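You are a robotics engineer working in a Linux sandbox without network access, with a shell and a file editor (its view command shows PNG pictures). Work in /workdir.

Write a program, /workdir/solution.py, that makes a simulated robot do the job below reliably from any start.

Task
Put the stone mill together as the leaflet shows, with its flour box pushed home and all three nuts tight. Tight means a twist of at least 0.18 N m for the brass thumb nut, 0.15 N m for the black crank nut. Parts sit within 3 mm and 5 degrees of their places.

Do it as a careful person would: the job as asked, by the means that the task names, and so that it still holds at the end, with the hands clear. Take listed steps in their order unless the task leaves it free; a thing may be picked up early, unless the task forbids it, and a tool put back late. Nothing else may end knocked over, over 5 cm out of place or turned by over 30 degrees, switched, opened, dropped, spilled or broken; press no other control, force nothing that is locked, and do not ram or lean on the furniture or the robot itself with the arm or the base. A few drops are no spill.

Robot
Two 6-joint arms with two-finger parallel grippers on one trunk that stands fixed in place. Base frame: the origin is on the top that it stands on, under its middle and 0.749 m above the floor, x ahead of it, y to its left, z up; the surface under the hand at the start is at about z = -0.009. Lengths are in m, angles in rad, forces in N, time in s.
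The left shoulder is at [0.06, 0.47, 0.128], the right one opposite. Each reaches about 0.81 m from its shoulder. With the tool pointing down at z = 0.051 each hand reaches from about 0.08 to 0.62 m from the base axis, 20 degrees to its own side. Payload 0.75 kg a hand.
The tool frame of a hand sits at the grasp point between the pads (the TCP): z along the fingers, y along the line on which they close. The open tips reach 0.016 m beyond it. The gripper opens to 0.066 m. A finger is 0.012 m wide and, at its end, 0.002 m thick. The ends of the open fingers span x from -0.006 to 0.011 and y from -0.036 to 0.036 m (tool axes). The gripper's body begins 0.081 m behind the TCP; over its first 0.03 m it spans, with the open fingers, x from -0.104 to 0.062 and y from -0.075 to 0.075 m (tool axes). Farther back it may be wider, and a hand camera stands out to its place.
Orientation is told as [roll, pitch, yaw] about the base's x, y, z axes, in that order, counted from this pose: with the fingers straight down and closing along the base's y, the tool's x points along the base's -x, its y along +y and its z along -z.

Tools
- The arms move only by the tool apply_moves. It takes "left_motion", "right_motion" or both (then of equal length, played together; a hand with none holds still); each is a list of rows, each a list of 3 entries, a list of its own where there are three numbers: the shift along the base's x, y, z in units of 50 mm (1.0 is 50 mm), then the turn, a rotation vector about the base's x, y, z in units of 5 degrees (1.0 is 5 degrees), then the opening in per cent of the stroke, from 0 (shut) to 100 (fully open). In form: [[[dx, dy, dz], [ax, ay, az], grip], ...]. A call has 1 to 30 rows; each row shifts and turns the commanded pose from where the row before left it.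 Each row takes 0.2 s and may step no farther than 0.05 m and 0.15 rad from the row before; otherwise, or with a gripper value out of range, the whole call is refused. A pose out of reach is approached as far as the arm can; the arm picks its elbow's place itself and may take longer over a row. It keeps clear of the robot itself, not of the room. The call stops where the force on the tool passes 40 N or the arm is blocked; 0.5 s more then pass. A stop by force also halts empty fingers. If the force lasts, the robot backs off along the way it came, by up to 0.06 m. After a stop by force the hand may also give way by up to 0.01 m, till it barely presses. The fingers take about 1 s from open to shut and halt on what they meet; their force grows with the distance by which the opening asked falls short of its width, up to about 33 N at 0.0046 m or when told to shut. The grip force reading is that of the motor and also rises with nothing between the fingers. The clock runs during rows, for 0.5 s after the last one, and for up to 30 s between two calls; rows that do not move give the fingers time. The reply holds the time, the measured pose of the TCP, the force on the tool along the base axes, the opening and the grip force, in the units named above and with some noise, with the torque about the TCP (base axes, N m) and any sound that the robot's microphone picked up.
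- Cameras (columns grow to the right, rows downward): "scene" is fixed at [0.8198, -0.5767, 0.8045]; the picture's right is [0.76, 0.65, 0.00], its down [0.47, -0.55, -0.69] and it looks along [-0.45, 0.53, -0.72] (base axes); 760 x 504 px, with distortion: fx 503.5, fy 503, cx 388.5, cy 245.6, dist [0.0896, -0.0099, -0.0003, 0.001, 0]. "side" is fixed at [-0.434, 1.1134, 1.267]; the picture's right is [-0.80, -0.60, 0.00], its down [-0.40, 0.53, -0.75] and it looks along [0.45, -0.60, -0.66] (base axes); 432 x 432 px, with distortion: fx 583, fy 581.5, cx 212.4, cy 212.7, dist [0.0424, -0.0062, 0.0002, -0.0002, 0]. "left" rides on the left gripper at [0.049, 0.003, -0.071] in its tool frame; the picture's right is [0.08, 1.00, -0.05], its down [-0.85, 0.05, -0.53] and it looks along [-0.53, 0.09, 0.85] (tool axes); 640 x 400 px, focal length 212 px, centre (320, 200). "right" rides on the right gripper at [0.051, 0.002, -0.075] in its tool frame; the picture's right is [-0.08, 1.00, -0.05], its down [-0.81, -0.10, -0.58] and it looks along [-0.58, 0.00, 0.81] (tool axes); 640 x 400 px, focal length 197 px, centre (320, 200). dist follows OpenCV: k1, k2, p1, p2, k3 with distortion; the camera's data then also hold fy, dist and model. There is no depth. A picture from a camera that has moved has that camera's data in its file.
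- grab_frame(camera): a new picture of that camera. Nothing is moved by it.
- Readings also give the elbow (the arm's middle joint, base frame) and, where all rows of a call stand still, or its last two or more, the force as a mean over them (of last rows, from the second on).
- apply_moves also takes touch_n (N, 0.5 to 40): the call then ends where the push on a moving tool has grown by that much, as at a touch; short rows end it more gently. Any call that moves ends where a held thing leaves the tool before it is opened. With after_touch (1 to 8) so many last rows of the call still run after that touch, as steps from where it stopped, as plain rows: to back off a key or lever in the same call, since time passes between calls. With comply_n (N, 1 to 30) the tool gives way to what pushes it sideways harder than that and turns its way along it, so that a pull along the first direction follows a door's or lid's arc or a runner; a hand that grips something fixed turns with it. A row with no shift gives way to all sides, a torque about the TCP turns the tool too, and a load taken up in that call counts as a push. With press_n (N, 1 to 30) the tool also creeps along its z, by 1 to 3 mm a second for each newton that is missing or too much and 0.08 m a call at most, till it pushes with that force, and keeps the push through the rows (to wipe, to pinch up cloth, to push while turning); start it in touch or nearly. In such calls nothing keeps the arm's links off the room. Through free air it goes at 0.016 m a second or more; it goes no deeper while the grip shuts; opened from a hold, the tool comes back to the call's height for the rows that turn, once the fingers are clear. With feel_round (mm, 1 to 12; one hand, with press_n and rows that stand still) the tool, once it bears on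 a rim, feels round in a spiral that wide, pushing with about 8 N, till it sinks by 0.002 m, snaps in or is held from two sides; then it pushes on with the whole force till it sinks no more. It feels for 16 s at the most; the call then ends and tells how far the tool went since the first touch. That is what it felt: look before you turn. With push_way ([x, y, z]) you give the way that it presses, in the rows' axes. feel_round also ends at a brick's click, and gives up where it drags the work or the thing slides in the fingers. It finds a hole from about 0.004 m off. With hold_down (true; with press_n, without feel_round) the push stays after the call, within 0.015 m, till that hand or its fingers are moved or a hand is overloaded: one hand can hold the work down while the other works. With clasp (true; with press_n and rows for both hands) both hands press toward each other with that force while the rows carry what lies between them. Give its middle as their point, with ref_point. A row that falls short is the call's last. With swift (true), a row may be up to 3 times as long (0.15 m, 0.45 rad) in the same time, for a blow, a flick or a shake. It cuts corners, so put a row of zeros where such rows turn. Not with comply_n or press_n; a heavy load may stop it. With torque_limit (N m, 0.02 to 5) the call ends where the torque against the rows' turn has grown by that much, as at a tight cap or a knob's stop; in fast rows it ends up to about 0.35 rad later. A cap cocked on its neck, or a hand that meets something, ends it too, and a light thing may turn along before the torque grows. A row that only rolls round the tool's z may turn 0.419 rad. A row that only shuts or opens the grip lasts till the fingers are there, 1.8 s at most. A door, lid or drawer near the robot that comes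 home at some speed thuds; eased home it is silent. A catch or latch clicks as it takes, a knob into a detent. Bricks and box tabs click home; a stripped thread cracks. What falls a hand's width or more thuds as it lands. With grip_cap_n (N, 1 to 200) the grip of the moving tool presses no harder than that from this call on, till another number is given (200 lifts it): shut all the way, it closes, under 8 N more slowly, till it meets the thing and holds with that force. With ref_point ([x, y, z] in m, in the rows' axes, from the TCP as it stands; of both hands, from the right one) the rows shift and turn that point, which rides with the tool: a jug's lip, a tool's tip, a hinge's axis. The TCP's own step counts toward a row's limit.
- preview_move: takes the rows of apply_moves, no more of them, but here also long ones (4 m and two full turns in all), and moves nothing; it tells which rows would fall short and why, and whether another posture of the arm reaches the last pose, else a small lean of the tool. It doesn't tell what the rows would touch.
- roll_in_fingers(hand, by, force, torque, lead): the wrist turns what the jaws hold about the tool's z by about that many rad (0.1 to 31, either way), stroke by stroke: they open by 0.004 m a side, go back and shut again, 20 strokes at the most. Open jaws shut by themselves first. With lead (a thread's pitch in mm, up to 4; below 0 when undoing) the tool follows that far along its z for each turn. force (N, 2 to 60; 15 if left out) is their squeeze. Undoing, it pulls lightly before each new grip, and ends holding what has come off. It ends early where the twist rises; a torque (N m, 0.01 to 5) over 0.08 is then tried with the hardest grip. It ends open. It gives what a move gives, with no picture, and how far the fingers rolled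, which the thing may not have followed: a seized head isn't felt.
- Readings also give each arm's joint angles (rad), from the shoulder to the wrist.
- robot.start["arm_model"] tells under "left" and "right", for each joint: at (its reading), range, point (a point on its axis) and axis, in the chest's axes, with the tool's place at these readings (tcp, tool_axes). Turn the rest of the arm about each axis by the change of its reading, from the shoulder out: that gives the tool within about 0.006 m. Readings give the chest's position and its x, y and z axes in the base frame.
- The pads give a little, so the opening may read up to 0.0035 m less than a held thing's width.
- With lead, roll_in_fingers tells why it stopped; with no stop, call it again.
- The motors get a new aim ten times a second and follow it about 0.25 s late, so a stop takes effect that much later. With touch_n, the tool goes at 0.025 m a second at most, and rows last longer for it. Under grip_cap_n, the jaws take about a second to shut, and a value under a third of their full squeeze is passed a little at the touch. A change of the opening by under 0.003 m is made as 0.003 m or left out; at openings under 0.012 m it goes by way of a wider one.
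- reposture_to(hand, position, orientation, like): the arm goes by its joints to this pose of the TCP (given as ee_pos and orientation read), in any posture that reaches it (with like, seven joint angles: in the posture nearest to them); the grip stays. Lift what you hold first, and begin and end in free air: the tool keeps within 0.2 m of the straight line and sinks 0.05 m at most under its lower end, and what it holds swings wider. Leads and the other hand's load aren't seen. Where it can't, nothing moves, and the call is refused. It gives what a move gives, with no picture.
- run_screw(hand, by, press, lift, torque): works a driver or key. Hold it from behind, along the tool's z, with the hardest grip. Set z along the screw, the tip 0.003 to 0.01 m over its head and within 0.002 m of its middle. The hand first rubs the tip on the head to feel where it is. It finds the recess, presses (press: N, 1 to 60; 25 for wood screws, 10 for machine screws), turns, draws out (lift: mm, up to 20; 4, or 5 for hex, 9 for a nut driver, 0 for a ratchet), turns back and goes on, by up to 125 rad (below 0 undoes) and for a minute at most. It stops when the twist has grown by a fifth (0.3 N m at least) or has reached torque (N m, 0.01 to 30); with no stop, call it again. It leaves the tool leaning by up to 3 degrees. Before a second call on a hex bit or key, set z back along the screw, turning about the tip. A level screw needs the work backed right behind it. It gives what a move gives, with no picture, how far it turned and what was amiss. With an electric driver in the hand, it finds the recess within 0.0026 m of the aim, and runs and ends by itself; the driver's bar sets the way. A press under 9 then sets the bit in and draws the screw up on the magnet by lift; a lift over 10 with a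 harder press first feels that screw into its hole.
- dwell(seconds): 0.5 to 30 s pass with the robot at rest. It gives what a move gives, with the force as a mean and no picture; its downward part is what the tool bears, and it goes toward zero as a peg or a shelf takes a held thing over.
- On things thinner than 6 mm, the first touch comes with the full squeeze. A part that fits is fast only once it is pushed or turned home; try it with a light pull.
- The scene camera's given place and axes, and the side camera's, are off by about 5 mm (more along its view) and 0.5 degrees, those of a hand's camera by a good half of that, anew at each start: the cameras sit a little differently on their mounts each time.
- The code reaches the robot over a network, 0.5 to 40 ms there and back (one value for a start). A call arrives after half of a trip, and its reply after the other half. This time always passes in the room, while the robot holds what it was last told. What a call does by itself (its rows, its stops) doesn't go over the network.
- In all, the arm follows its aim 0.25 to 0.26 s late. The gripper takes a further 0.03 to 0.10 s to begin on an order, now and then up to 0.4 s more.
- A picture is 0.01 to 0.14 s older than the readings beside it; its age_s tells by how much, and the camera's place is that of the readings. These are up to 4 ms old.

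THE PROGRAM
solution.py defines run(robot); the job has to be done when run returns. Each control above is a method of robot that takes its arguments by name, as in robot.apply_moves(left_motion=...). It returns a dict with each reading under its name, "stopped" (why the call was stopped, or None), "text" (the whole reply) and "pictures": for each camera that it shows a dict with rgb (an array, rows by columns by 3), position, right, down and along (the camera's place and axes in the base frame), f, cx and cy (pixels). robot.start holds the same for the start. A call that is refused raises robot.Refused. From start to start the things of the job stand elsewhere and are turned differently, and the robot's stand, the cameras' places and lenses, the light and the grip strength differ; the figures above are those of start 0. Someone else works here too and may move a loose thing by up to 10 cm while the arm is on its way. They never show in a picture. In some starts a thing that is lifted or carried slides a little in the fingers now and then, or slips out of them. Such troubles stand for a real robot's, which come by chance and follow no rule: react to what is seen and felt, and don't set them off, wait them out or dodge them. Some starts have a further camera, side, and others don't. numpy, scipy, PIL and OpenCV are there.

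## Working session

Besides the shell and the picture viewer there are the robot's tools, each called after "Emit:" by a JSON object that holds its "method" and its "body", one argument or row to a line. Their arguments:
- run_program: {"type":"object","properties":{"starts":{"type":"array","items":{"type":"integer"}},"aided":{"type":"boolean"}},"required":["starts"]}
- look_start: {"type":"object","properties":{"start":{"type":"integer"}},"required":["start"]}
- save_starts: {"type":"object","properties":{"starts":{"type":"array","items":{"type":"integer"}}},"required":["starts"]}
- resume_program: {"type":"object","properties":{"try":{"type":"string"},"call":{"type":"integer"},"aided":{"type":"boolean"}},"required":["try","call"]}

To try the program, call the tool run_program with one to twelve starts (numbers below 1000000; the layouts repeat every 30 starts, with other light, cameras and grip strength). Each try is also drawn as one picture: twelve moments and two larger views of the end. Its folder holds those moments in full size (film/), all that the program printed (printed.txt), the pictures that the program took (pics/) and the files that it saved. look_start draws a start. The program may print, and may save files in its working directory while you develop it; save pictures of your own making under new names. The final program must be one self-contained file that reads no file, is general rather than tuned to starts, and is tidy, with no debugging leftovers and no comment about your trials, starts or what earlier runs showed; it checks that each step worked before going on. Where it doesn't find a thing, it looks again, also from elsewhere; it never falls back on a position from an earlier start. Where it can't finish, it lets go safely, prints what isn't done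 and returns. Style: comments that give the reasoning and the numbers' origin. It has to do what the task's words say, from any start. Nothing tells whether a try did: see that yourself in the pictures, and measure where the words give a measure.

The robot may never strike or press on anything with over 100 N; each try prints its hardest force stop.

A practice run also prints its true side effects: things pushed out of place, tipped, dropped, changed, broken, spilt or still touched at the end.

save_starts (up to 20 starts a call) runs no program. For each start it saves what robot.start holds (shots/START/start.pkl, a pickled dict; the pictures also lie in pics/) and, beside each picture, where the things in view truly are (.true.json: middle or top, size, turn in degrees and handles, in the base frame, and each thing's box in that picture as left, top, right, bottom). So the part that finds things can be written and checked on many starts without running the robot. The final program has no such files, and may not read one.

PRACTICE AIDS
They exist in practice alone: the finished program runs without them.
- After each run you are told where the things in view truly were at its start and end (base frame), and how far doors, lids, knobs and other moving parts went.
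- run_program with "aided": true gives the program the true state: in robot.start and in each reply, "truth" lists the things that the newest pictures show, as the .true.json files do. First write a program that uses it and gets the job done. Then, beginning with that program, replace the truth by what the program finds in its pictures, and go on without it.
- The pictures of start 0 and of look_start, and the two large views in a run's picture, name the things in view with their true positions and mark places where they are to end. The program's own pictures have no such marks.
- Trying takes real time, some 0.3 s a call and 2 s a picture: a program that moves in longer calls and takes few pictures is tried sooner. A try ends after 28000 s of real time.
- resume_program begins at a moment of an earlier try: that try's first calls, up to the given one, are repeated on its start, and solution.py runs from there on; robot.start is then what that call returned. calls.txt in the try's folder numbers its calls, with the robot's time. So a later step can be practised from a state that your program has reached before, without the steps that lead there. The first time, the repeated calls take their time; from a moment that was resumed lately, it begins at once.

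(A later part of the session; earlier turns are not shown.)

```bash
cd /workdir && ls && ls src dev runs && wc -l src/*.py dev/*.py && cat dev/build.sh && cat src/a_geometry.py
```

```text
dev
pics
runs
shots
solution.py
src
start0
view
dev:
build.sh
closeups.py
dims.pkl
errmodel.py
fitbase.py
fitbase2.py
fitfing.py
fitparts.py
grip.py
head0.py
hooks.py
kin.py
lib.py
mills.pkl
mont.py
obs6.pkl
partobs.pkl
shapes.py
tab.py
tab.txt
truth.py
x_views.py

runs:
003_start2
004_start2
005_start0
006_start0
006_start4
006_start7
007_start0
009_start0
010_start6
011_start12
011_start4
011_start6

src:
a_geometry.py
b_parts.py
c_vision.py
d_arm.py
e_bench.py
f_mill.py
  236 src/a_geometry.py
   12 src/b_parts.py
  206 src/c_vision.py
  258 src/d_arm.py
  145 src/e_bench.py
  150 src/f_mill.py
   23 dev/closeups.py
   31 dev/errmodel.py
   19 dev/fitbase.py
   23 dev/fitbase2.py
   24 dev/fitfing.py
   22 dev/fitparts.py
   20 dev/grip.py
   27 dev/head0.py
   60 dev/hooks.py
   25 dev/kin.py
  106 dev/lib.py
   18 dev/mont.py
   50 dev/shapes.py
   10 dev/tab.py
   10 dev/truth.py
   35 dev/x_views.py
 1510 total
#!/bin/bash
# build.sh [dev file]: without argument the final program
cd /workdir
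if [ -z "$1" ]; then cat src/*.py > solution.py; else cat src/*.py dev/hooks.py "$@" > solution.py; fi
python -c "import solution"
import contextlib
import functools
import itertools

import cv2
import numpy as np
from scipy import ndimage
from scipy.optimize import least_squares, linear_sum_assignment
from scipy.spatial.transform import Rotation

MM = 0.001
DEG = np.pi / 180
UP = np.array([0.0, 0.0, 1.0])


# ======================================================================================
# Poses (4 x 4 matrices) and solids
# ======================================================================================

def make_pose(axes, origin):
    """This and the next four also work on stacks of poses."""
    pose = np.zeros(np.broadcast_shapes(np.shape(axes)[:-2], np.shape(origin)[:-1]) + (4, 4))
    pose[..., :3, :3], pose[..., :3, 3], pose[..., 3, 3] = axes, origin, 1
    return pose


def shift(x=0.0, y=0.0, z=0.0):
    return make_pose(np.eye(3), np.stack(np.broadcast_arrays(x, y, z), -1))


def turn(axis, angle):
    """Rotation about the x (0), y (1) or z (2) axis."""
    i, j = (axis + 1) % 3, (axis + 2) % 3
    pose = np.tile(np.eye(4), np.shape(angle) + (1, 1))
    pose[..., i, i] = pose[..., j, j] = np.cos(angle)
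    pose[..., j, i], pose[..., i, j] = np.sin(angle), -np.sin(angle)
    return pose


def inverse(pose):
    axes = np.swapaxes(pose[..., :3, :3], -1, -2)
    return make_pose(axes, -(axes @ pose[..., :3, 3:])[..., 0])


def apply(pose, points):
    origin = pose[..., None, :3, 3] if np.ndim(points) > 1 else pose[..., :3, 3]
    return np.asarray(points) @ np.swapaxes(pose[..., :3, :3], -1, -2) + origin


def combinations(*choices):
    """Flat arrays that hold every combination of the choices."""
    return [values.ravel() for values in np.meshgrid(*choices, indexing="ij")]


def nudged(pose, step):
    """The pose shifted by step[:3] and turned about its own origin by step[3:] (base axes)."""
    axes = cv2.Rodrigues(np.array(step[3:], float))[0] @ pose[:3, :3]
    return make_pose(axes, pose[:3, 3] + step[:3])


def step_between(start, end):
    """The step for which nudged(start, step) is end."""
    rotation = Rotation.from_matrix(end[:3, :3] @ start[:3, :3].T).as_rotvec()
    return np.r_[end[:3, 3] - start[:3, 3], rotation]


def heading(pose):
    return np.arctan2(pose[..., 1, 0] - pose[..., 0, 1], pose[..., 0, 0] + pose[..., 1, 1])


def lean(pose):
    return np.arccos(np.clip(pose[..., 2, 2], -1, 1))


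def wrap(angle, period=2 * np.pi):
    return (angle + period / 2) % period - period / 2


def norm(vectors):
    return np.linalg.norm(vectors, axis=-1)


def unit(vectors):
    return vectors / np.maximum(norm(vectors), 1e-12)[..., None]


def outline(circles, sides):
    """Corners of the convex outline round circles (x, y, r), listed anticlockwise."""
    circles = np.array(circles, float)
    if len(circles) == 1:
        arcs = [np.arange(sides) * 2 * np.pi / sides]
    else:
        gap = np.roll(circles, -1, 0) - circles
        leave = np.arctan2(gap[:, 1], gap[:, 0]) - np.arccos(-gap[:, 2] / norm(gap[:, :2]))
        spans = (leave - np.roll(leave, 1)) % (2 * np.pi)
        arcs = [np.linspace(end - span, end, 2 + int(span * sides / 7) if r else 1)
                for end, span, r in zip(leave, spans, circles[:, 2])]
    return np.vstack([[x, y] + r * np.c_[np.cos(a), np.sin(a)]
                      for (x, y, r), a in zip(circles, arcs)])


def disc(radius, x=0.0, y=0.0):
    return [(x, y, radius)]


def oblong(x0, x1, y0, y1, r=0.0):
    return [(x1 - r, y0 + r, r), (x1 - r, y1 - r, r), (x0 + r, y1 - r, r), (x0 + r, y0 + r, r)]


def square(half, r=0.0):
    return oblong(-half, half, -half, half, r)


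class Prism:
    """A convex piece between an outline at z0 and the same (or a top) outline at z1."""

    def __init__(self, circles, z0, z1, top=None, sides=24, frame=np.eye(4)):
        low, high = outline(circles, sides), outline(top or circles, sides)
        n = len(low)
        self.corners = apply(frame, np.r_[np.c_[low, [z0] * n], np.c_[high, [z1] * n]])
        low, high = self.corners[:n], self.corners[n:]
        walls = unit(np.cross(np.roll(low, -1, 0) - low, high - low))
        self.normals = np.vstack([walls, -frame[:3, 2], frame[:3, 2]])
        self.offsets = np.sum(self.normals * np.vstack([low, low[0], high[0]]), 1)
        self.middle = self.corners.mean(0)
        self.radius = norm(self.corners - self.middle).max()
        i, j = np.arange(n), (np.arange(n) + 1) % n
        # One row an edge: its two corners, then its two faces.
        self.edges = np.vstack([np.c_[i, j, i, [n] * n], np.c_[i + n, j + n, i, [n + 1] * n],
                                np.c_[j, j + n, i, j]])

    def distance(self, points):
        """Below 0 inside. Outside: to the farthest face's plane, then along it to the face."""
        heights = points @ self.normals.T - self.offsets
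        face, height = heights.argmax(-1), heights.max(-1)
        cosines = self.normals @ self.normals.T
        sines = np.sqrt(np.maximum(1 - cosines ** 2, 1e-4))
        aside = ((heights - height[..., None] * cosines[face]) / sines[face]).max(-1)
        return np.where(height > 0, np.hypot(height, aside), height)

    def crossing(self, eye, rays):
        """Where the rays enter and leave the piece, as shares of their length."""
        slope = rays @ self.normals.T
        share = (self.offsets - self.normals @ eye) / np.where(slope == 0, 1e-12, slope)
        return (np.where(slope < 0, share, 0).max(1).clip(0, None),
                np.where(slope >= 0, share, 1).min(1).clip(None, 1))


def rod(radius, z0, z1, x=0.0, y=0.0, top=None, **options):
    """An upright cylinder, or a cone if its top has another radius."""
    options.setdefault("sides", 16 if radius < 9 else 24 if radius < 20 else 40)
    return Prism(disc(radius, x, y), z0, z1, top=top and disc(top, x, y), **options)


class Shape:
    """Convex pieces less convex holes, in mm, with points along all edges that can show."""

    def __init__(self, pieces, holes=(), spacing=1.0):
        self.pieces, self.holes = list(pieces), list(holes)
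        self.corners = np.vstack([piece.corners for piece in self.pieces])
        self.low, self.high = self.corners.min(0), self.corners.max(0)
        self.middle = (self.low + self.high) / 2
        self.radius = norm(self.corners - self.middle).max()
        rows = []
        for prism in self.pieces + self.holes:
            a, b = prism.corners[prism.edges[:, 0]], prism.corners[prism.edges[:, 1]]
            count = np.ceil(norm(b - a) / spacing).astype(int).clip(1, None)
            k = np.repeat(np.arange(len(a)), count)
            share = np.concatenate([(np.arange(c) + 0.5) / c for c in count])[:, None]
            rows.append(np.hstack([a[k] + share * (b - a)[k], (b - a)[k] / count[k, None],
                                   prism.normals[prism.edges[k, 2]],
                                   prism.normals[prism.edges[k, 3]]]))
        rows = np.vstack(rows)
        rows = rows[np.abs(self.distance(rows[:, :3])) < 0.05]
        # A small ring round an edge lies half inside the solid where the surface is smooth;
        # such an edge shows only as an outline. Clearly more or less than half is a crease.
        across = np.cross(unit(rows[:, 3:6]), rows[:, 6:9])
        inside = sum(self.distance(rows[:, :3] + 0.3 * (np.cos(a) * across
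                                                        + np.sin(a) * rows[:, 6:9])) < 0
                     for a in (np.arange(12) + 0.5) * np.pi / 6)
        keep = (inside > 0) & (inside < 12)
        self.points, self.tangents, self.face_a, self.face_b = np.hsplit(rows[keep], 4)
        self.crease = np.abs(inside[keep] - 6) >= 2

    def distance(self, points):
        distance = np.min([piece.distance(points) for piece in self.pieces], 0)
        for hole in self.holes:
            distance = np.maximum(distance, -hole.distance(points))
        return distance

    def hides(self, eye, points):
        """Which points have more than 0.7 mm of this solid between them and the eye."""
        rays = points - eye
        hidden = np.zeros(len(points), bool)
        for piece in self.pieces:
            near = np.flatnonzero(~hidden & (norm(np.cross(unit(rays), piece.middle - eye))
                                             < piece.radius))
            enter, leave = piece.crossing(eye, rays[near])
            near, enter, leave = (values[leave > enter] for values in (near, enter, leave))
            if len(near):
                solid = leave - enter
                for hole in self.holes:
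                    start, end = hole.crossing(eye, rays[near])
                    solid -= (np.minimum(end, leave) - np.maximum(start, enter)).clip(0, None)
                hidden[near] = solid * norm(rays[near]) > 0.7
        return hidden


class Body:
    """A shape at a pose; scale is the thing's size over the shape's."""

    def __init__(self, name, shape, pose, scale=1.0):
        self.name, self.shape, self.pose, self.scale = name, shape, pose, scale

    def at(self, pose):
        return Body(self.name, self.shape, pose, self.scale)

    def to_world(self, points):
        return apply(self.pose, np.asarray(points) * self.scale * MM)

    def to_shape(self, points):
        return (points - self.pose[:3, 3]) @ self.pose[:3, :3] / (self.scale * MM)

    @property
    def middle(self):
        return self.to_world(self.shape.middle)

    @property
    def radius(self):
        return self.shape.radius * self.scale * MM

    def distance(self, points):
        return self.shape.distance(self.to_shape(points)) * self.scale * MM

    def hides(self, eye, points):
        return self.shape.hides(self.to_shape(eye), self.to_shape(points))
```

```bash
cd /workdir && cat src/b_parts.py src/c_vision.py
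```

```text
MAST = Shape([rod(52, -10, 25), rod(25, 25, 900)], spacing=100)
ARM_FOOT = Shape([Prism(square(100), -10, 12), rod(70, 12, 75), rod(55, 75, 165)], spacing=100)
FRONT = -51.4
BASE = Shape([Prism(oblong(-53.65, 53.65, -75.38, 75.38, 4.4), 50, 65.5, sides=12),
              Prism(oblong(-56.9, 56.9, -98.9, 98.9, 8.2), 0, 8, sides=16),
              Prism(oblong(FRONT, -FRONT, -73.1, 73.1), 8, 50)]
             + [rod(3.86, 65.5, 168, 0, y) for y in (-56, 56)] + [rod(2.2, 65.5, 71.5, 0, y) for y in (-20, 20)],
             [rod(10.44, 56, 65.51), Prism(oblong(FRONT - 0.01, 46, -41, 41), 8, 50)], 1.5)
TURNING = ("spindle", "runner", "crank", "cap")
LEAFLET = Shape([Prism(oblong(-210, 210, -96, 96), 0, 265, top=oblong(-210, 210, 40, 96))], spacing=20)


# ======================================================================================
# Pictures, and fitting a solid's edges to them
# ======================================================================================

class View:
    """A picture with its camera; blockers are solids known to stand in the way."""

    def __init__(self, picture, pose=None, blockers=()):
        self.picture = picture
        self.smooth = cv2.GaussianBlur(picture["rgb"].astype(np.float32), (0, 0), 0.6)
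        axes = np.c_[picture["right"], picture["down"], picture["along"]]
        told = make_pose(Rotation.from_matrix(axes).as_matrix(), picture["position"])
        self.pose = told if pose is None else pose
        self.focal = np.array([picture["f"], picture.get("fy", picture["f"])])
        self.centre = np.array([picture["cx"], picture["cy"]]) - 0.5  # to array indices
        self.lens = picture.get("dist", (0, 0))[:2]
        self.size = np.array(self.smooth.shape[1::-1])
        self.blockers = list(blockers)

    @property
    def eye(self):
        return self.pose[:3, 3]

    def project(self, points):
        local = (points - self.eye) @ self.pose[:3, :3]
        flat = local[..., :2] / np.maximum(local[..., 2:], 1e-4)
        r2 = np.sum(flat ** 2, -1, keepdims=True).clip(0, 2)
        return flat * (1 + self.lens[0] * r2 + self.lens[1] * r2 ** 2) * self.focal + self.centre

    def rays(self, pixels):
        flat = bent = (pixels - self.centre) / self.focal
        for _ in range(4):
            r2 = np.sum(flat ** 2, -1, keepdims=True)
            flat = bent / (1 + self.lens[0] * r2 + self.lens[1] * r2 ** 2)
        return unit(np.concatenate([flat, np.ones_like(flat[..., :1])], -1)) @ self.pose[:3, :3].T

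    def sample(self, pixels, image=None):
        pixels = np.asarray(pixels, np.float32)
        image = self.smooth if image is None else image
        grid = pixels.reshape(len(pixels), -1, 2)
        values = cv2.remap(image, grid, None, cv2.INTER_LINEAR, borderMode=cv2.BORDER_REPLICATE)
        return values.reshape(pixels.shape[:-1] + image.shape[2:])

    def shows(self, points, others=()):
        pixels = self.project(points)
        shown = np.all((pixels > 3) & (pixels < self.size - 4), 1)
        for body in self.blockers + list(others):
            aside = norm(np.cross(unit(points - self.eye), body.middle - self.eye))
            near = shown & (aside < body.radius)
            if near.any():
                shown[near] = ~body.hides(self.eye, points[near])
        return shown

    def edges(self, body, others=(), gap=2.0):
        """Points and directions (base frame) of the body's visible edges, some pixels apart."""
        shape = body.shape
        sight = body.to_shape(self.eye) - shape.points
        rim = np.sum(shape.face_a * sight, 1) * np.sum(shape.face_b * sight, 1) < 0
        points = body.to_world(shape.points[shape.crease | rim])
        along = shape.tangents[shape.crease | rim] @ body.pose[:3, :3].T * body.scale * MM
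        length = norm(self.project(points + along) - self.project(points)).clip(0, gap)
        keep = np.diff(np.floor(np.cumsum(length) / gap), prepend=0) > 0
        keep[keep] = self.shows(points[keep], [body, *others])
        return points[keep], unit(along[keep])

    def edge_maps(self):
        """How clear an edge of each of 12 directions lies within 2 px of each pixel."""
        gx, gy = (cv2.Sobel(self.smooth, cv2.CV_32F, i, 1 - i, scale=1 / 8) for i in (1, 0))
        xx, xy, yy = (gx * gx).sum(2), (gx * gy).sum(2), (gy * gy).sum(2)
        strength = edge_strength(np.sqrt(xx + yy), self.smooth.mean(2))
        twice = np.arctan2(2 * xy, xx - yy)
        maps = (strength * np.cos(twice - np.float32(k * np.pi / 6)).clip(0, 1) ** 4
                for k in range(12))
        return [cv2.blur(cv2.dilate(np.uint8(255 * m), np.ones((3, 3))), (3, 3)) for m in maps]

    def shift_scores(self, points, along, reach):
        """The mean edge map under the points, for every shift of the picture up to reach."""
        pixels = self.project(points)
        du, dv = (self.project(points + 1e-4 * along) - pixels).T
        bins = np.round(np.arctan2(du, -dv) * 12 / np.pi).astype(int) % 12
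        scores = np.zeros((2 * reach + 1,) * 2, np.float32)
        for (u, v), k in zip(np.round(pixels).astype(int) - reach, bins):
            patch = self.edge_maps[k][max(v, 0):v + 2 * reach + 1, max(u, 0):u + 2 * reach + 1]
            scores[max(-v, 0):, max(-u, 0):][:patch.shape[0], :patch.shape[1]] += patch
        return scores / (255 * max(len(points), 1))

    def contrast(self, points, along, reach):
        """The change of colour across edges, every half pixel out to reach on both sides."""
        pixels = self.project(points)
        lengthwise = unit(self.project(points + 1e-4 * along) - pixels)
        across = lengthwise[:, ::-1] * [1, -1]
        offsets = np.arange(-2 * reach - 2, 2 * reach + 3) / 2
        line = pixels[:, None] + offsets[:, None] * across[:, None]
        colour = sum(self.sample(line + k * lengthwise[:, None]) for k in (-1, 0, 1)) / 3
        change = norm(colour[:, 2:] - colour[:, :-2])
        return offsets[1:-1], across, change, colour[:, 1:-1].mean(2)


def edge_strength(change, brightness):
    """0 to 1; a step of about 5 % of the local brightness a pixel counts half."""
    return change ** 2 / (change ** 2 + (3 + 0.06 * brightness) ** 2)


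def match_edges(view, points, along, spread):
    """For each edge point: pixels to the likeliest edge in the picture, its weight, and how
    that distance changes as the point moves."""
    offsets, across, change, brightness = view.contrast(points, along, int(2.5 * spread) + 1)
    before, here, after = change[:, :-2], change[:, 1:-1], change[:, 2:]
    # Sharpened pictures ring beside a strong edge; such side peaks aren't edges.
    strongest = ndimage.maximum_filter1d(change, 9, axis=1)[:, 1:-1]
    peak = (here >= before) & (here > after) & (here > 0.45 * strongest)
    place = offsets[1:-1] + 0.25 * (before - after) / np.minimum(before + after - 2 * here, -1e-6)
    weight = peak * edge_strength(here, brightness[:, 1:-1]) * np.exp(-0.5 * (place / spread) ** 2)
    best = np.arange(len(points)), weight.argmax(1)
    pixels = view.project(points)
    slope = np.stack([np.sum((view.project(points + 1e-5 * axis) - pixels) * across, 1) / 1e-5
                      for axis in np.eye(3)], 1)
    return np.where(weight[best] > 0, place[best], 0), weight[best], slope


class Fit:
    """A fitted pose, the share of the edges that the pictures bear out, and the pictures'
    information (inverse covariance) on a step of that pose."""

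    def __init__(self, pose, support=0.0, count=0, information=np.zeros((6, 6))):
        self.pose, self.support, self.count, self.information = pose, support, count, information


def fit_pose(views, bodies, leeway, others=(), spreads=(3, 2, 1.3, 0.8), prior=None):
    """Move bodies (as one, about the first one's origin) till their edges lie on the pictures'.
    leeway is the standard deviation of each of the six freedoms about the prior pose."""
    start = pose = bodies[0].pose
    prior = start if prior is None else prior
    stiffness = np.diag(1 / np.maximum(leeway, 1e-6) ** 2)
    for k, spread in enumerate(spreads):
        if k in (0, len(spreads) - 2):  # what is visible changes little on the way
            moved = [body.at(pose @ inverse(start) @ body.pose) for body in bodies]
            seen = []
            for view in views:
                found = [view.edges(body, [*others, *(b for b in moved if b is not body)])
                         for body in moved]
                points, along = (np.vstack(part) for part in zip(*found))
                if len(points):
                    seen.append((view, apply(inverse(pose), points), along @ pose[:3, :3]))
            if sum(len(points) for _, points, _ in seen) < 6:
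                return Fit(start)
        for _ in range(3):
            rows = []
            for view, points, along in seen:
                arm = points @ pose[:3, :3].T
                miss, weight, slope = match_edges(view, arm + pose[:3, 3],
                                                  along @ pose[:3, :3].T, spread)
                rows.append(np.c_[miss, weight, slope, np.cross(arm, slope)])
            rows = np.vstack(rows)
            # Neighbouring points err together, so each counts as being good to 1.5 px only.
            weighted = rows[:, 2:] * rows[:, 1:2] / max(spread, 1.5) ** 2
            information = weighted.T @ rows[:, 2:]
            pull = weighted.T @ rows[:, 0] + stiffness @ step_between(pose, prior)
            pose = nudged(pose, np.linalg.solve(information + stiffness, pull))
    return Fit(pose, rows[:, 1].mean(), len(rows), information)


def search(views, body, poses, reach, slop=0.0, others=()):
    """Slide the body from each pose over the table by up to reach. Gives (score, pose) for the
    best place of each, best first. Each picture may be off by slop, in m at the body."""
    steps = np.linspace(-reach, reach, 2 * int(reach / 0.001) + 1)
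    moves = np.transpose(combinations(steps, steps, [0]))
    results = []
    for pose in poses:
        total, weights = np.zeros(len(moves)), 2.0  # a few points alone must not win
        for view in views:
            points, along = view.edges(body.at(pose), others, gap=3.5)
            if len(points) > 5:
                middle = points.mean(0)
                pixels = np.round(view.project(middle + moves) - view.project(middle)).astype(int)
                play = int(slop * view.focal[0] / norm(middle - view.eye))
                span = min(np.abs(pixels).max() + play, 90)
                scores = ndimage.maximum_filter(view.shift_scores(points, along, span), 2 * play + 1)
                column, row = (pixels + span).clip(0, 2 * span).T
                total += np.sqrt(len(points)) * scores[row, column]
                weights += np.sqrt(len(points))
        results.append((total.max() / weights, shift(*moves[total.argmax()]) @ pose))
    return sorted(results, key=lambda result: -result[0])


def sight_search(view, body, reach):
    """The body's pose that suits a picture whose camera may be turned by some degrees."""
    def swung(pose, step):
        return nudged(shift(*view.eye), step) @ shift(*-view.eye) @ pose

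    best, sight = (0.0, body.pose), body.middle - view.eye
    for roll, zoom in itertools.product(np.arange(-6, 7, 2) * DEG, (-0.06, -0.02, 0.02, 0.06)):
        pose = swung(body.pose, np.r_[zoom * sight, roll * unit(sight)])
        for span in (reach, 8):
            points, along = view.edges(body.at(pose), gap=5)
            if len(points) < 20:
                break
            _, score, _, peak = cv2.minMaxLoc(view.shift_scores(points, along, span))
            seen = view.rays(view.project(points.mean(0)) + peak - span)
            pose = swung(pose, np.r_[0, 0, 0, np.cross(unit(points.mean(0) - view.eye), seen)])
        else:
            best = max(best, (score, pose), key=lambda result: result[0])
    return best[1]
```

```bash
cd /workdir && cat src/d_arm.py
```

```text
# ======================================================================================
# One arm: kinematics, the gripper's shape, and moving in spite of soft joints
# ======================================================================================

# Links and ranges as robot.start["arm_model"] gives them. Joints are counted here without the
# dummy third one, and on both arms in the sense of the right one.
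UPPER_ARM, FOREARM, HAND = np.array([0.05955, 0.0, 0.3]), 0.3, 0.1997
# The elbow is stretched at 0.2, and the robot doesn't take its wrist through straight (0).
JOINT_LOW = np.array([-3.054, -1.815, 0.2, -3.054, 0.0, -3.054])
JOINT_HIGH = np.array([3.054, 1.222, 3.107, 3.054, 2.199, 3.054])
# Room for the readings' offsets (up to 0.09 rad) and for the command's lead over the joint.
# Near those two straight postures a millimetre at the tool takes much of a joint's way.
JOINT_LOW += [0.1, 0.1, 0.38, 0.2, 0.3, 0.2]
JOINT_HIGH -= [0.1, 0.08, 0.2, 0.2, 0.12, 0.2]
STROKE = 0.066
PAD = np.array([2.7, 0.0, 11.0]) * MM  # the middle of the fingers' last 10 mm, in the tool frame

# The gripper in mm (tool frame), measured in pictures that one hand took of the other. Each
# entry: z0, z1, (x0, x1, y0, y1) at z0 and at z1. A finger's y counts from its pad.
FINGER = [(-35, 16, (-19.9, 17.8, 0, 24.4), (-2.2, 7.6, 0, 1.5)),
          (-45, -35, (-30, 32, 0, 29), (-19.9, 17.8, 0, 24.4)),
          (-62, -45, (-30, 32, 0, 29), None), (-81, -62, (-22, 22, 0, 29), None)]
PALM = [(-105, -81, (-22, 22, -75, 75), None), (-230, -105, (-40, 28, -32, 32), None),
        (-115, -92, (-60, -22, -16, 16), (-40, -22, -16, 16)),
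        (-145, -100, (-112, -60, -22, 22), None), (-97, -70, (37, 63, -13, 13), None)]


class Trouble(Exception):
    """A step didn't go as planned."""


def gripper_blocks(opening):
    def placed(span, sign):
        return (*span[:2], *sorted(sign * (opening / 2 + y) for y in span[2:]))

    return ([(z0, z1, placed(low, sign), placed(high or low, sign))
             for z0, z1, low, high in FINGER for sign in (-1, 1)]
            + [(z0, z1, low, high or low) for z0, z1, low, high in PALM])


@functools.cache
def gripper_shape(opening):
    """The gripper as something that hides things, with 1 mm to spare; opening in mm."""
    spare = np.array([-1, 1, -1, 1])
    return Shape([Prism(oblong(*(low + spare)), z0, z1 + 1, top=oblong(*(high + spare)))
                  for z0, z1, low, high in gripper_blocks(opening)[:-1]], spacing=200)


@functools.cache
def gripper_balls(opening):
    """Balls (x, y, z, radius in m) that fill the gripper; opening in mm."""
    def spread(low, high, radius):
        inset = min(0.8 * radius, (high - low) / 2)
        count = 1 + int(np.ceil((high - low - 2.1 * radius) / (1.5 * radius)))
        return np.linspace(low + inset, high - inset, count) if count > 1 else [(low + high) / 2]

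    balls = []
    for z0, z1, low, high in gripper_blocks(opening):
        z = z1
        while z > z0 + 3:
            x0, x1, y0, y1 = np.add(low, np.subtract(high, low) * (z - z0) / (z1 - z0))
            radius = np.clip(min(y1 - y0, z1 - z0) / 1.8, 1.2, 10 if z1 > -95 else 20)
            balls += itertools.product(spread(x0, x1, radius), spread(y0, y1, radius),
                                       [max(z - 0.8 * radius, z0 + 0.8 * radius)], [radius])
            z -= max(1.5 * radius, 3)
    return np.array(balls) * MM


@functools.cache
def link_shape(length):
    return Shape([rod(45, -30, length + 30, sides=8)], spacing=400)


def fingertip_shape(opening):
    """The fingers' outline near the tips, where their inner faces fall back by 4.7 mm in 51."""
    shape = Shape([Prism(oblong(-19.9, 17.75, *sorted(sign * (opening / 2 + np.r_[4.74, 24.4]))),
                         -35, 16,
                         top=oblong(-2.23, 7.61, *sorted(sign * (opening / 2 + np.r_[0, 1.53]))))
                   for sign in (-1, 1)], spacing=0.5)
    shape.crease[:] = False
    shape.face_a[shape.points[:, 2] < -20] = 0  # farther back the fingers are curved
    return shape


class Arm:
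    """Poses and joint angles here are the true ones, as far as calibration knows them."""

    def __init__(self, robot, side):
        self.robot, self.side = robot, side
        self.mirror = 1 if side == "right" else -1
        self.shoulder = np.add(robot.start["chest position"],
                               robot.start["arm_model"][side]["point"][1])
        self.errors = np.zeros(8)  # the six joints' offsets, then shoulder and elbow flex
        self.local = np.eye(4)     # what the latest look at the mill showed to be left over
        self.grip = 100.0
        self.held = None           # a Part whose pose is given in the tool frame
        self.read(robot.start)
        self.mount = inverse(self.told_pose) @ View(robot.start["pictures"][side]).pose
        self.aim = self.told_pose  # the commanded pose, from which rows count
        self.learnt = np.zeros((2, 6))  # see leads()

    def read(self, reply):
        side, mirror = self.side, self.mirror
        axes = Rotation.from_euler("xyz", reply[side + "_orientation"]).as_matrix() * [-1, 1, -1]
        self.told_pose = make_pose(axes, reply[side + "_ee_pos"])
        self.told = np.delete(reply[side + "_joint angles"], 2) * [mirror, 1, 1, mirror, 1, mirror]
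        self.opening = reply[side + "_grip_width"]
        self.reply = reply

    def frames(self, joints):
        """The frames of shoulder, elbow and tool."""
        q = np.moveaxis(joints, -1, 0)
        shoulder = shift(*self.shoulder) @ turn(2, q[0]) @ turn(1, q[1])
        elbow = shoulder @ shift(*UPPER_ARM) @ turn(1, q[2])
        wrist = elbow @ shift(z=FOREARM) @ turn(2, q[3]) @ turn(1, q[4]) @ turn(2, q[5])
        return shoulder, elbow, wrist @ shift(z=HAND)

    def forward(self, joints):
        return self.frames(joints)[2]

    def solve(self, poses):
        """Joint angles for tool poses; out of reach, the elbow comes out stretched."""
        wrist = apply(poses, [0, 0, -HAND]) - self.shoulder
        upper, kink = norm(UPPER_ARM), np.arctan2(UPPER_ARM[0], UPPER_ARM[2])
        bend = np.arccos(np.clip((norm(wrist) ** 2 - upper ** 2 - FOREARM ** 2)
                                 / (2 * upper * FOREARM), -1, 1))
        swing = np.arctan2(wrist[..., 1], wrist[..., 0])
        reach = (np.arctan2(norm(wrist[..., :2]), wrist[..., 2])
                 - np.arctan2(FOREARM * np.sin(bend), upper + FOREARM * np.cos(bend)))
        rest = inverse(turn(2, swing) @ turn(1, reach + bend)) @ poses
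        return np.stack([swing, reach - kink, bend + kink,
                         np.arctan2(rest[..., 1, 2], rest[..., 0, 2]), lean(rest),
                         np.arctan2(rest[..., 2, 1], -rest[..., 2, 0])], -1)

    @staticmethod
    def slack(joints):
        """How far the joint that is nearest to its limit may still go."""
        return np.minimum(joints - JOINT_LOW, JOINT_HIGH - joints).min(-1)

    @staticmethod
    def loads(joints):
        """The weight's moment on shoulder and elbow, as a share of that of the level arm."""
        elbow = np.sin(joints[..., 1] + joints[..., 2])
        return 0.6 * np.sin(joints[..., 1] + 0.2) + 0.4 * elbow, elbow

    def corrected(self, told, told_pose, errors):
        """The true pose for readings; the pose is told more finely than the angles."""
        joints = told + errors[:6]
        joints[..., 1:3] += errors[6:] * np.stack(self.loads(told), -1)
        return self.forward(joints) @ inverse(self.forward(told)) @ told_pose

    @property
    def pose(self):
        return self.local @ self.corrected(self.told, self.told_pose, self.errors)

    @property
    def joints(self):
        return self.solve(self.pose)

    def balls(self, joints, opening=None):
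        """Centres (a set for each row of joints) and radii of balls that fill the arm."""
        gripper = gripper_balls(round((self.opening if opening is None else opening) / MM))
        shoulder, elbow, tool = self.frames(joints)
        shares = np.linspace(0.2, 1, 9)[:, None]
        centres = [apply(tool, gripper[:, :3]), apply(shoulder, shares * UPPER_ARM),
                   apply(elbow, (shares - 0.1) * FOREARM * UP)]
        return np.concatenate(centres, -2), np.r_[gripper[:, 3], [0.045] * 18]

    def bodies(self):
        """The gripper and the two long links, as things that hide others."""
        shoulder, elbow, _ = self.frames(self.joints)
        return [Body("gripper", gripper_shape(round(self.opening / MM)), self.pose),
                Body("forearm", link_shape(300), elbow),
                Body("upper arm", link_shape(300), shoulder @ turn(1, 0.2))]

    def find_mount(self, picture):
        """Correct the camera's place on the hand from where it sees the open fingertips."""
        view = View(picture, self.mount)
        tips = Body("fingertips", fingertip_shape(self.opening / MM), np.eye(4))
        scores = cv2.blur(view.shift_scores(*view.edges(tips), 25), (5, 5))
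        middle = np.array([0, 0, 0.005])
        ray = view.rays(view.project(middle) + cv2.minMaxLoc(scores)[3] - 25)
        guess = shift(*(view.eye + ray * norm(middle - view.eye) - middle))
        fit = fit_pose([view], [tips.at(guess)], [0.003] * 3 + [0.005] * 3,
                       spreads=(8, 6, 4, 3, 2, 1), prior=np.eye(4))
        return fit.support, inverse(fit.pose) @ self.mount

    def leads(self, joints):
        """How far the command is ahead of each joint as it slides backward, and forward: a
        rough rule from watching the arm, plus what its latest moves have shown."""
        shoulder, elbow = self.loads(joints)
        sag = np.array([0, -0.02 * shoulder, -0.003 * elbow, 0, 0, 0])
        friction = np.array([0.002, 0.006 + 0.02 * abs(shoulder), 0.008, 0.005, 0.003, 0.003])
        return np.sort([sag - friction, sag + friction] + self.learnt, axis=0)

    @property
    def lead(self):
        return self.solve(self.aim) - self.solve(self.told_pose)

    def follow(self, path, opening=None, touching=False, rest=0, **options):
        """Go through rows of joint angles; False if the call was cut short. A joint stays put
        till its command is ahead by what friction takes, so that lead is added as it sets off."""
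        if opening is not None:
            self.grip = float(np.clip(100 * opening / STROKE, 0, 100))
        before = self.joints
        offsets = self.solve(self.told_pose) - before
        lead, sliding, steps = np.clip(self.lead, *self.leads(before)), np.zeros(6), []
        for joints in path:
            share = np.clip(np.abs(joints - before) / 0.012, 0, 1)
            lead += share * (np.choose(joints > before, self.leads(joints)) - lead)
            sliding += share * (np.sign(joints - before) - sliding)
            step = step_between(self.aim, self.forward(joints + offsets + lead))
            count = 1 + int(max(norm(step[:3]) / 0.049, norm(step[3:]) / 0.148))
            steps += [step / count] * count
            self.aim, before = nudged(self.aim, step), joints
        rows = [[list(step[:3] / 0.05), list(step[3:] / (5 * DEG)), self.grip]
                for step in steps + [np.zeros(6)] * rest]
        for first in range(0, len(rows), 30):
            self.read(self.robot.apply_moves(**{self.side + "_motion": rows[first:first + 30]},
                                             **options))
            if self.reply["stopped"] or "out of reach" in self.reply["text"]:
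                self.aim = self.told_pose
                return False
        if not touching:
            low, high = self.lead - self.leads(self.joints)
            self.learnt[0] += np.where(low < 0, 0.8, 0.7 * (-sliding).clip(0, 1)) * low
            self.learnt[1] += np.where(high > 0, 0.8, 0.7 * sliding.clip(0, 1)) * high
            self.learnt = self.learnt.clip(-0.06, 0.06)
        return True

    def restate_aim(self):
        """Rows add up with some drift, and not at all across a stop. A posture is absolute."""
        angles = Rotation.from_matrix(self.aim[:3, :3] * [-1, 1, -1]).as_euler("xyz")
        with contextlib.suppress(self.robot.Refused):
            self.read(self.robot.reposture_to(
                hand=self.side, position=list(self.aim[:3, 3]), orientation=list(angles),
                like=self.reply[self.side + "_joint angles"]))

    def line(self, goal, speed=0.08, start=None):
        """Poses along the straight way to a pose, one for each row of 0.2 s."""
        start = self.pose if start is None else start
        step = step_between(start, goal)
        count = 1 + int(max(norm(step[:3]), 0.12 * norm(step[3:])) / (0.2 * speed))
        return [nudged(start, step * (k + 1) / count) for k in range(count)]

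    def trace(self, poses, **options):
        path = self.solve(np.array(poses))
        if self.slack(path).min() < min(self.slack(self.joints), 0) - 0.15:
            raise Trouble(f"the {self.side} arm doesn't reach there")
        return self.follow(path, **options)

    def move(self, goal, speed=0.08, **options):
        return self.trace(self.line(goal, speed), **options)

    def set_opening(self, opening, **options):
        self.follow([], opening, touching=True, rest=2, **options)
```

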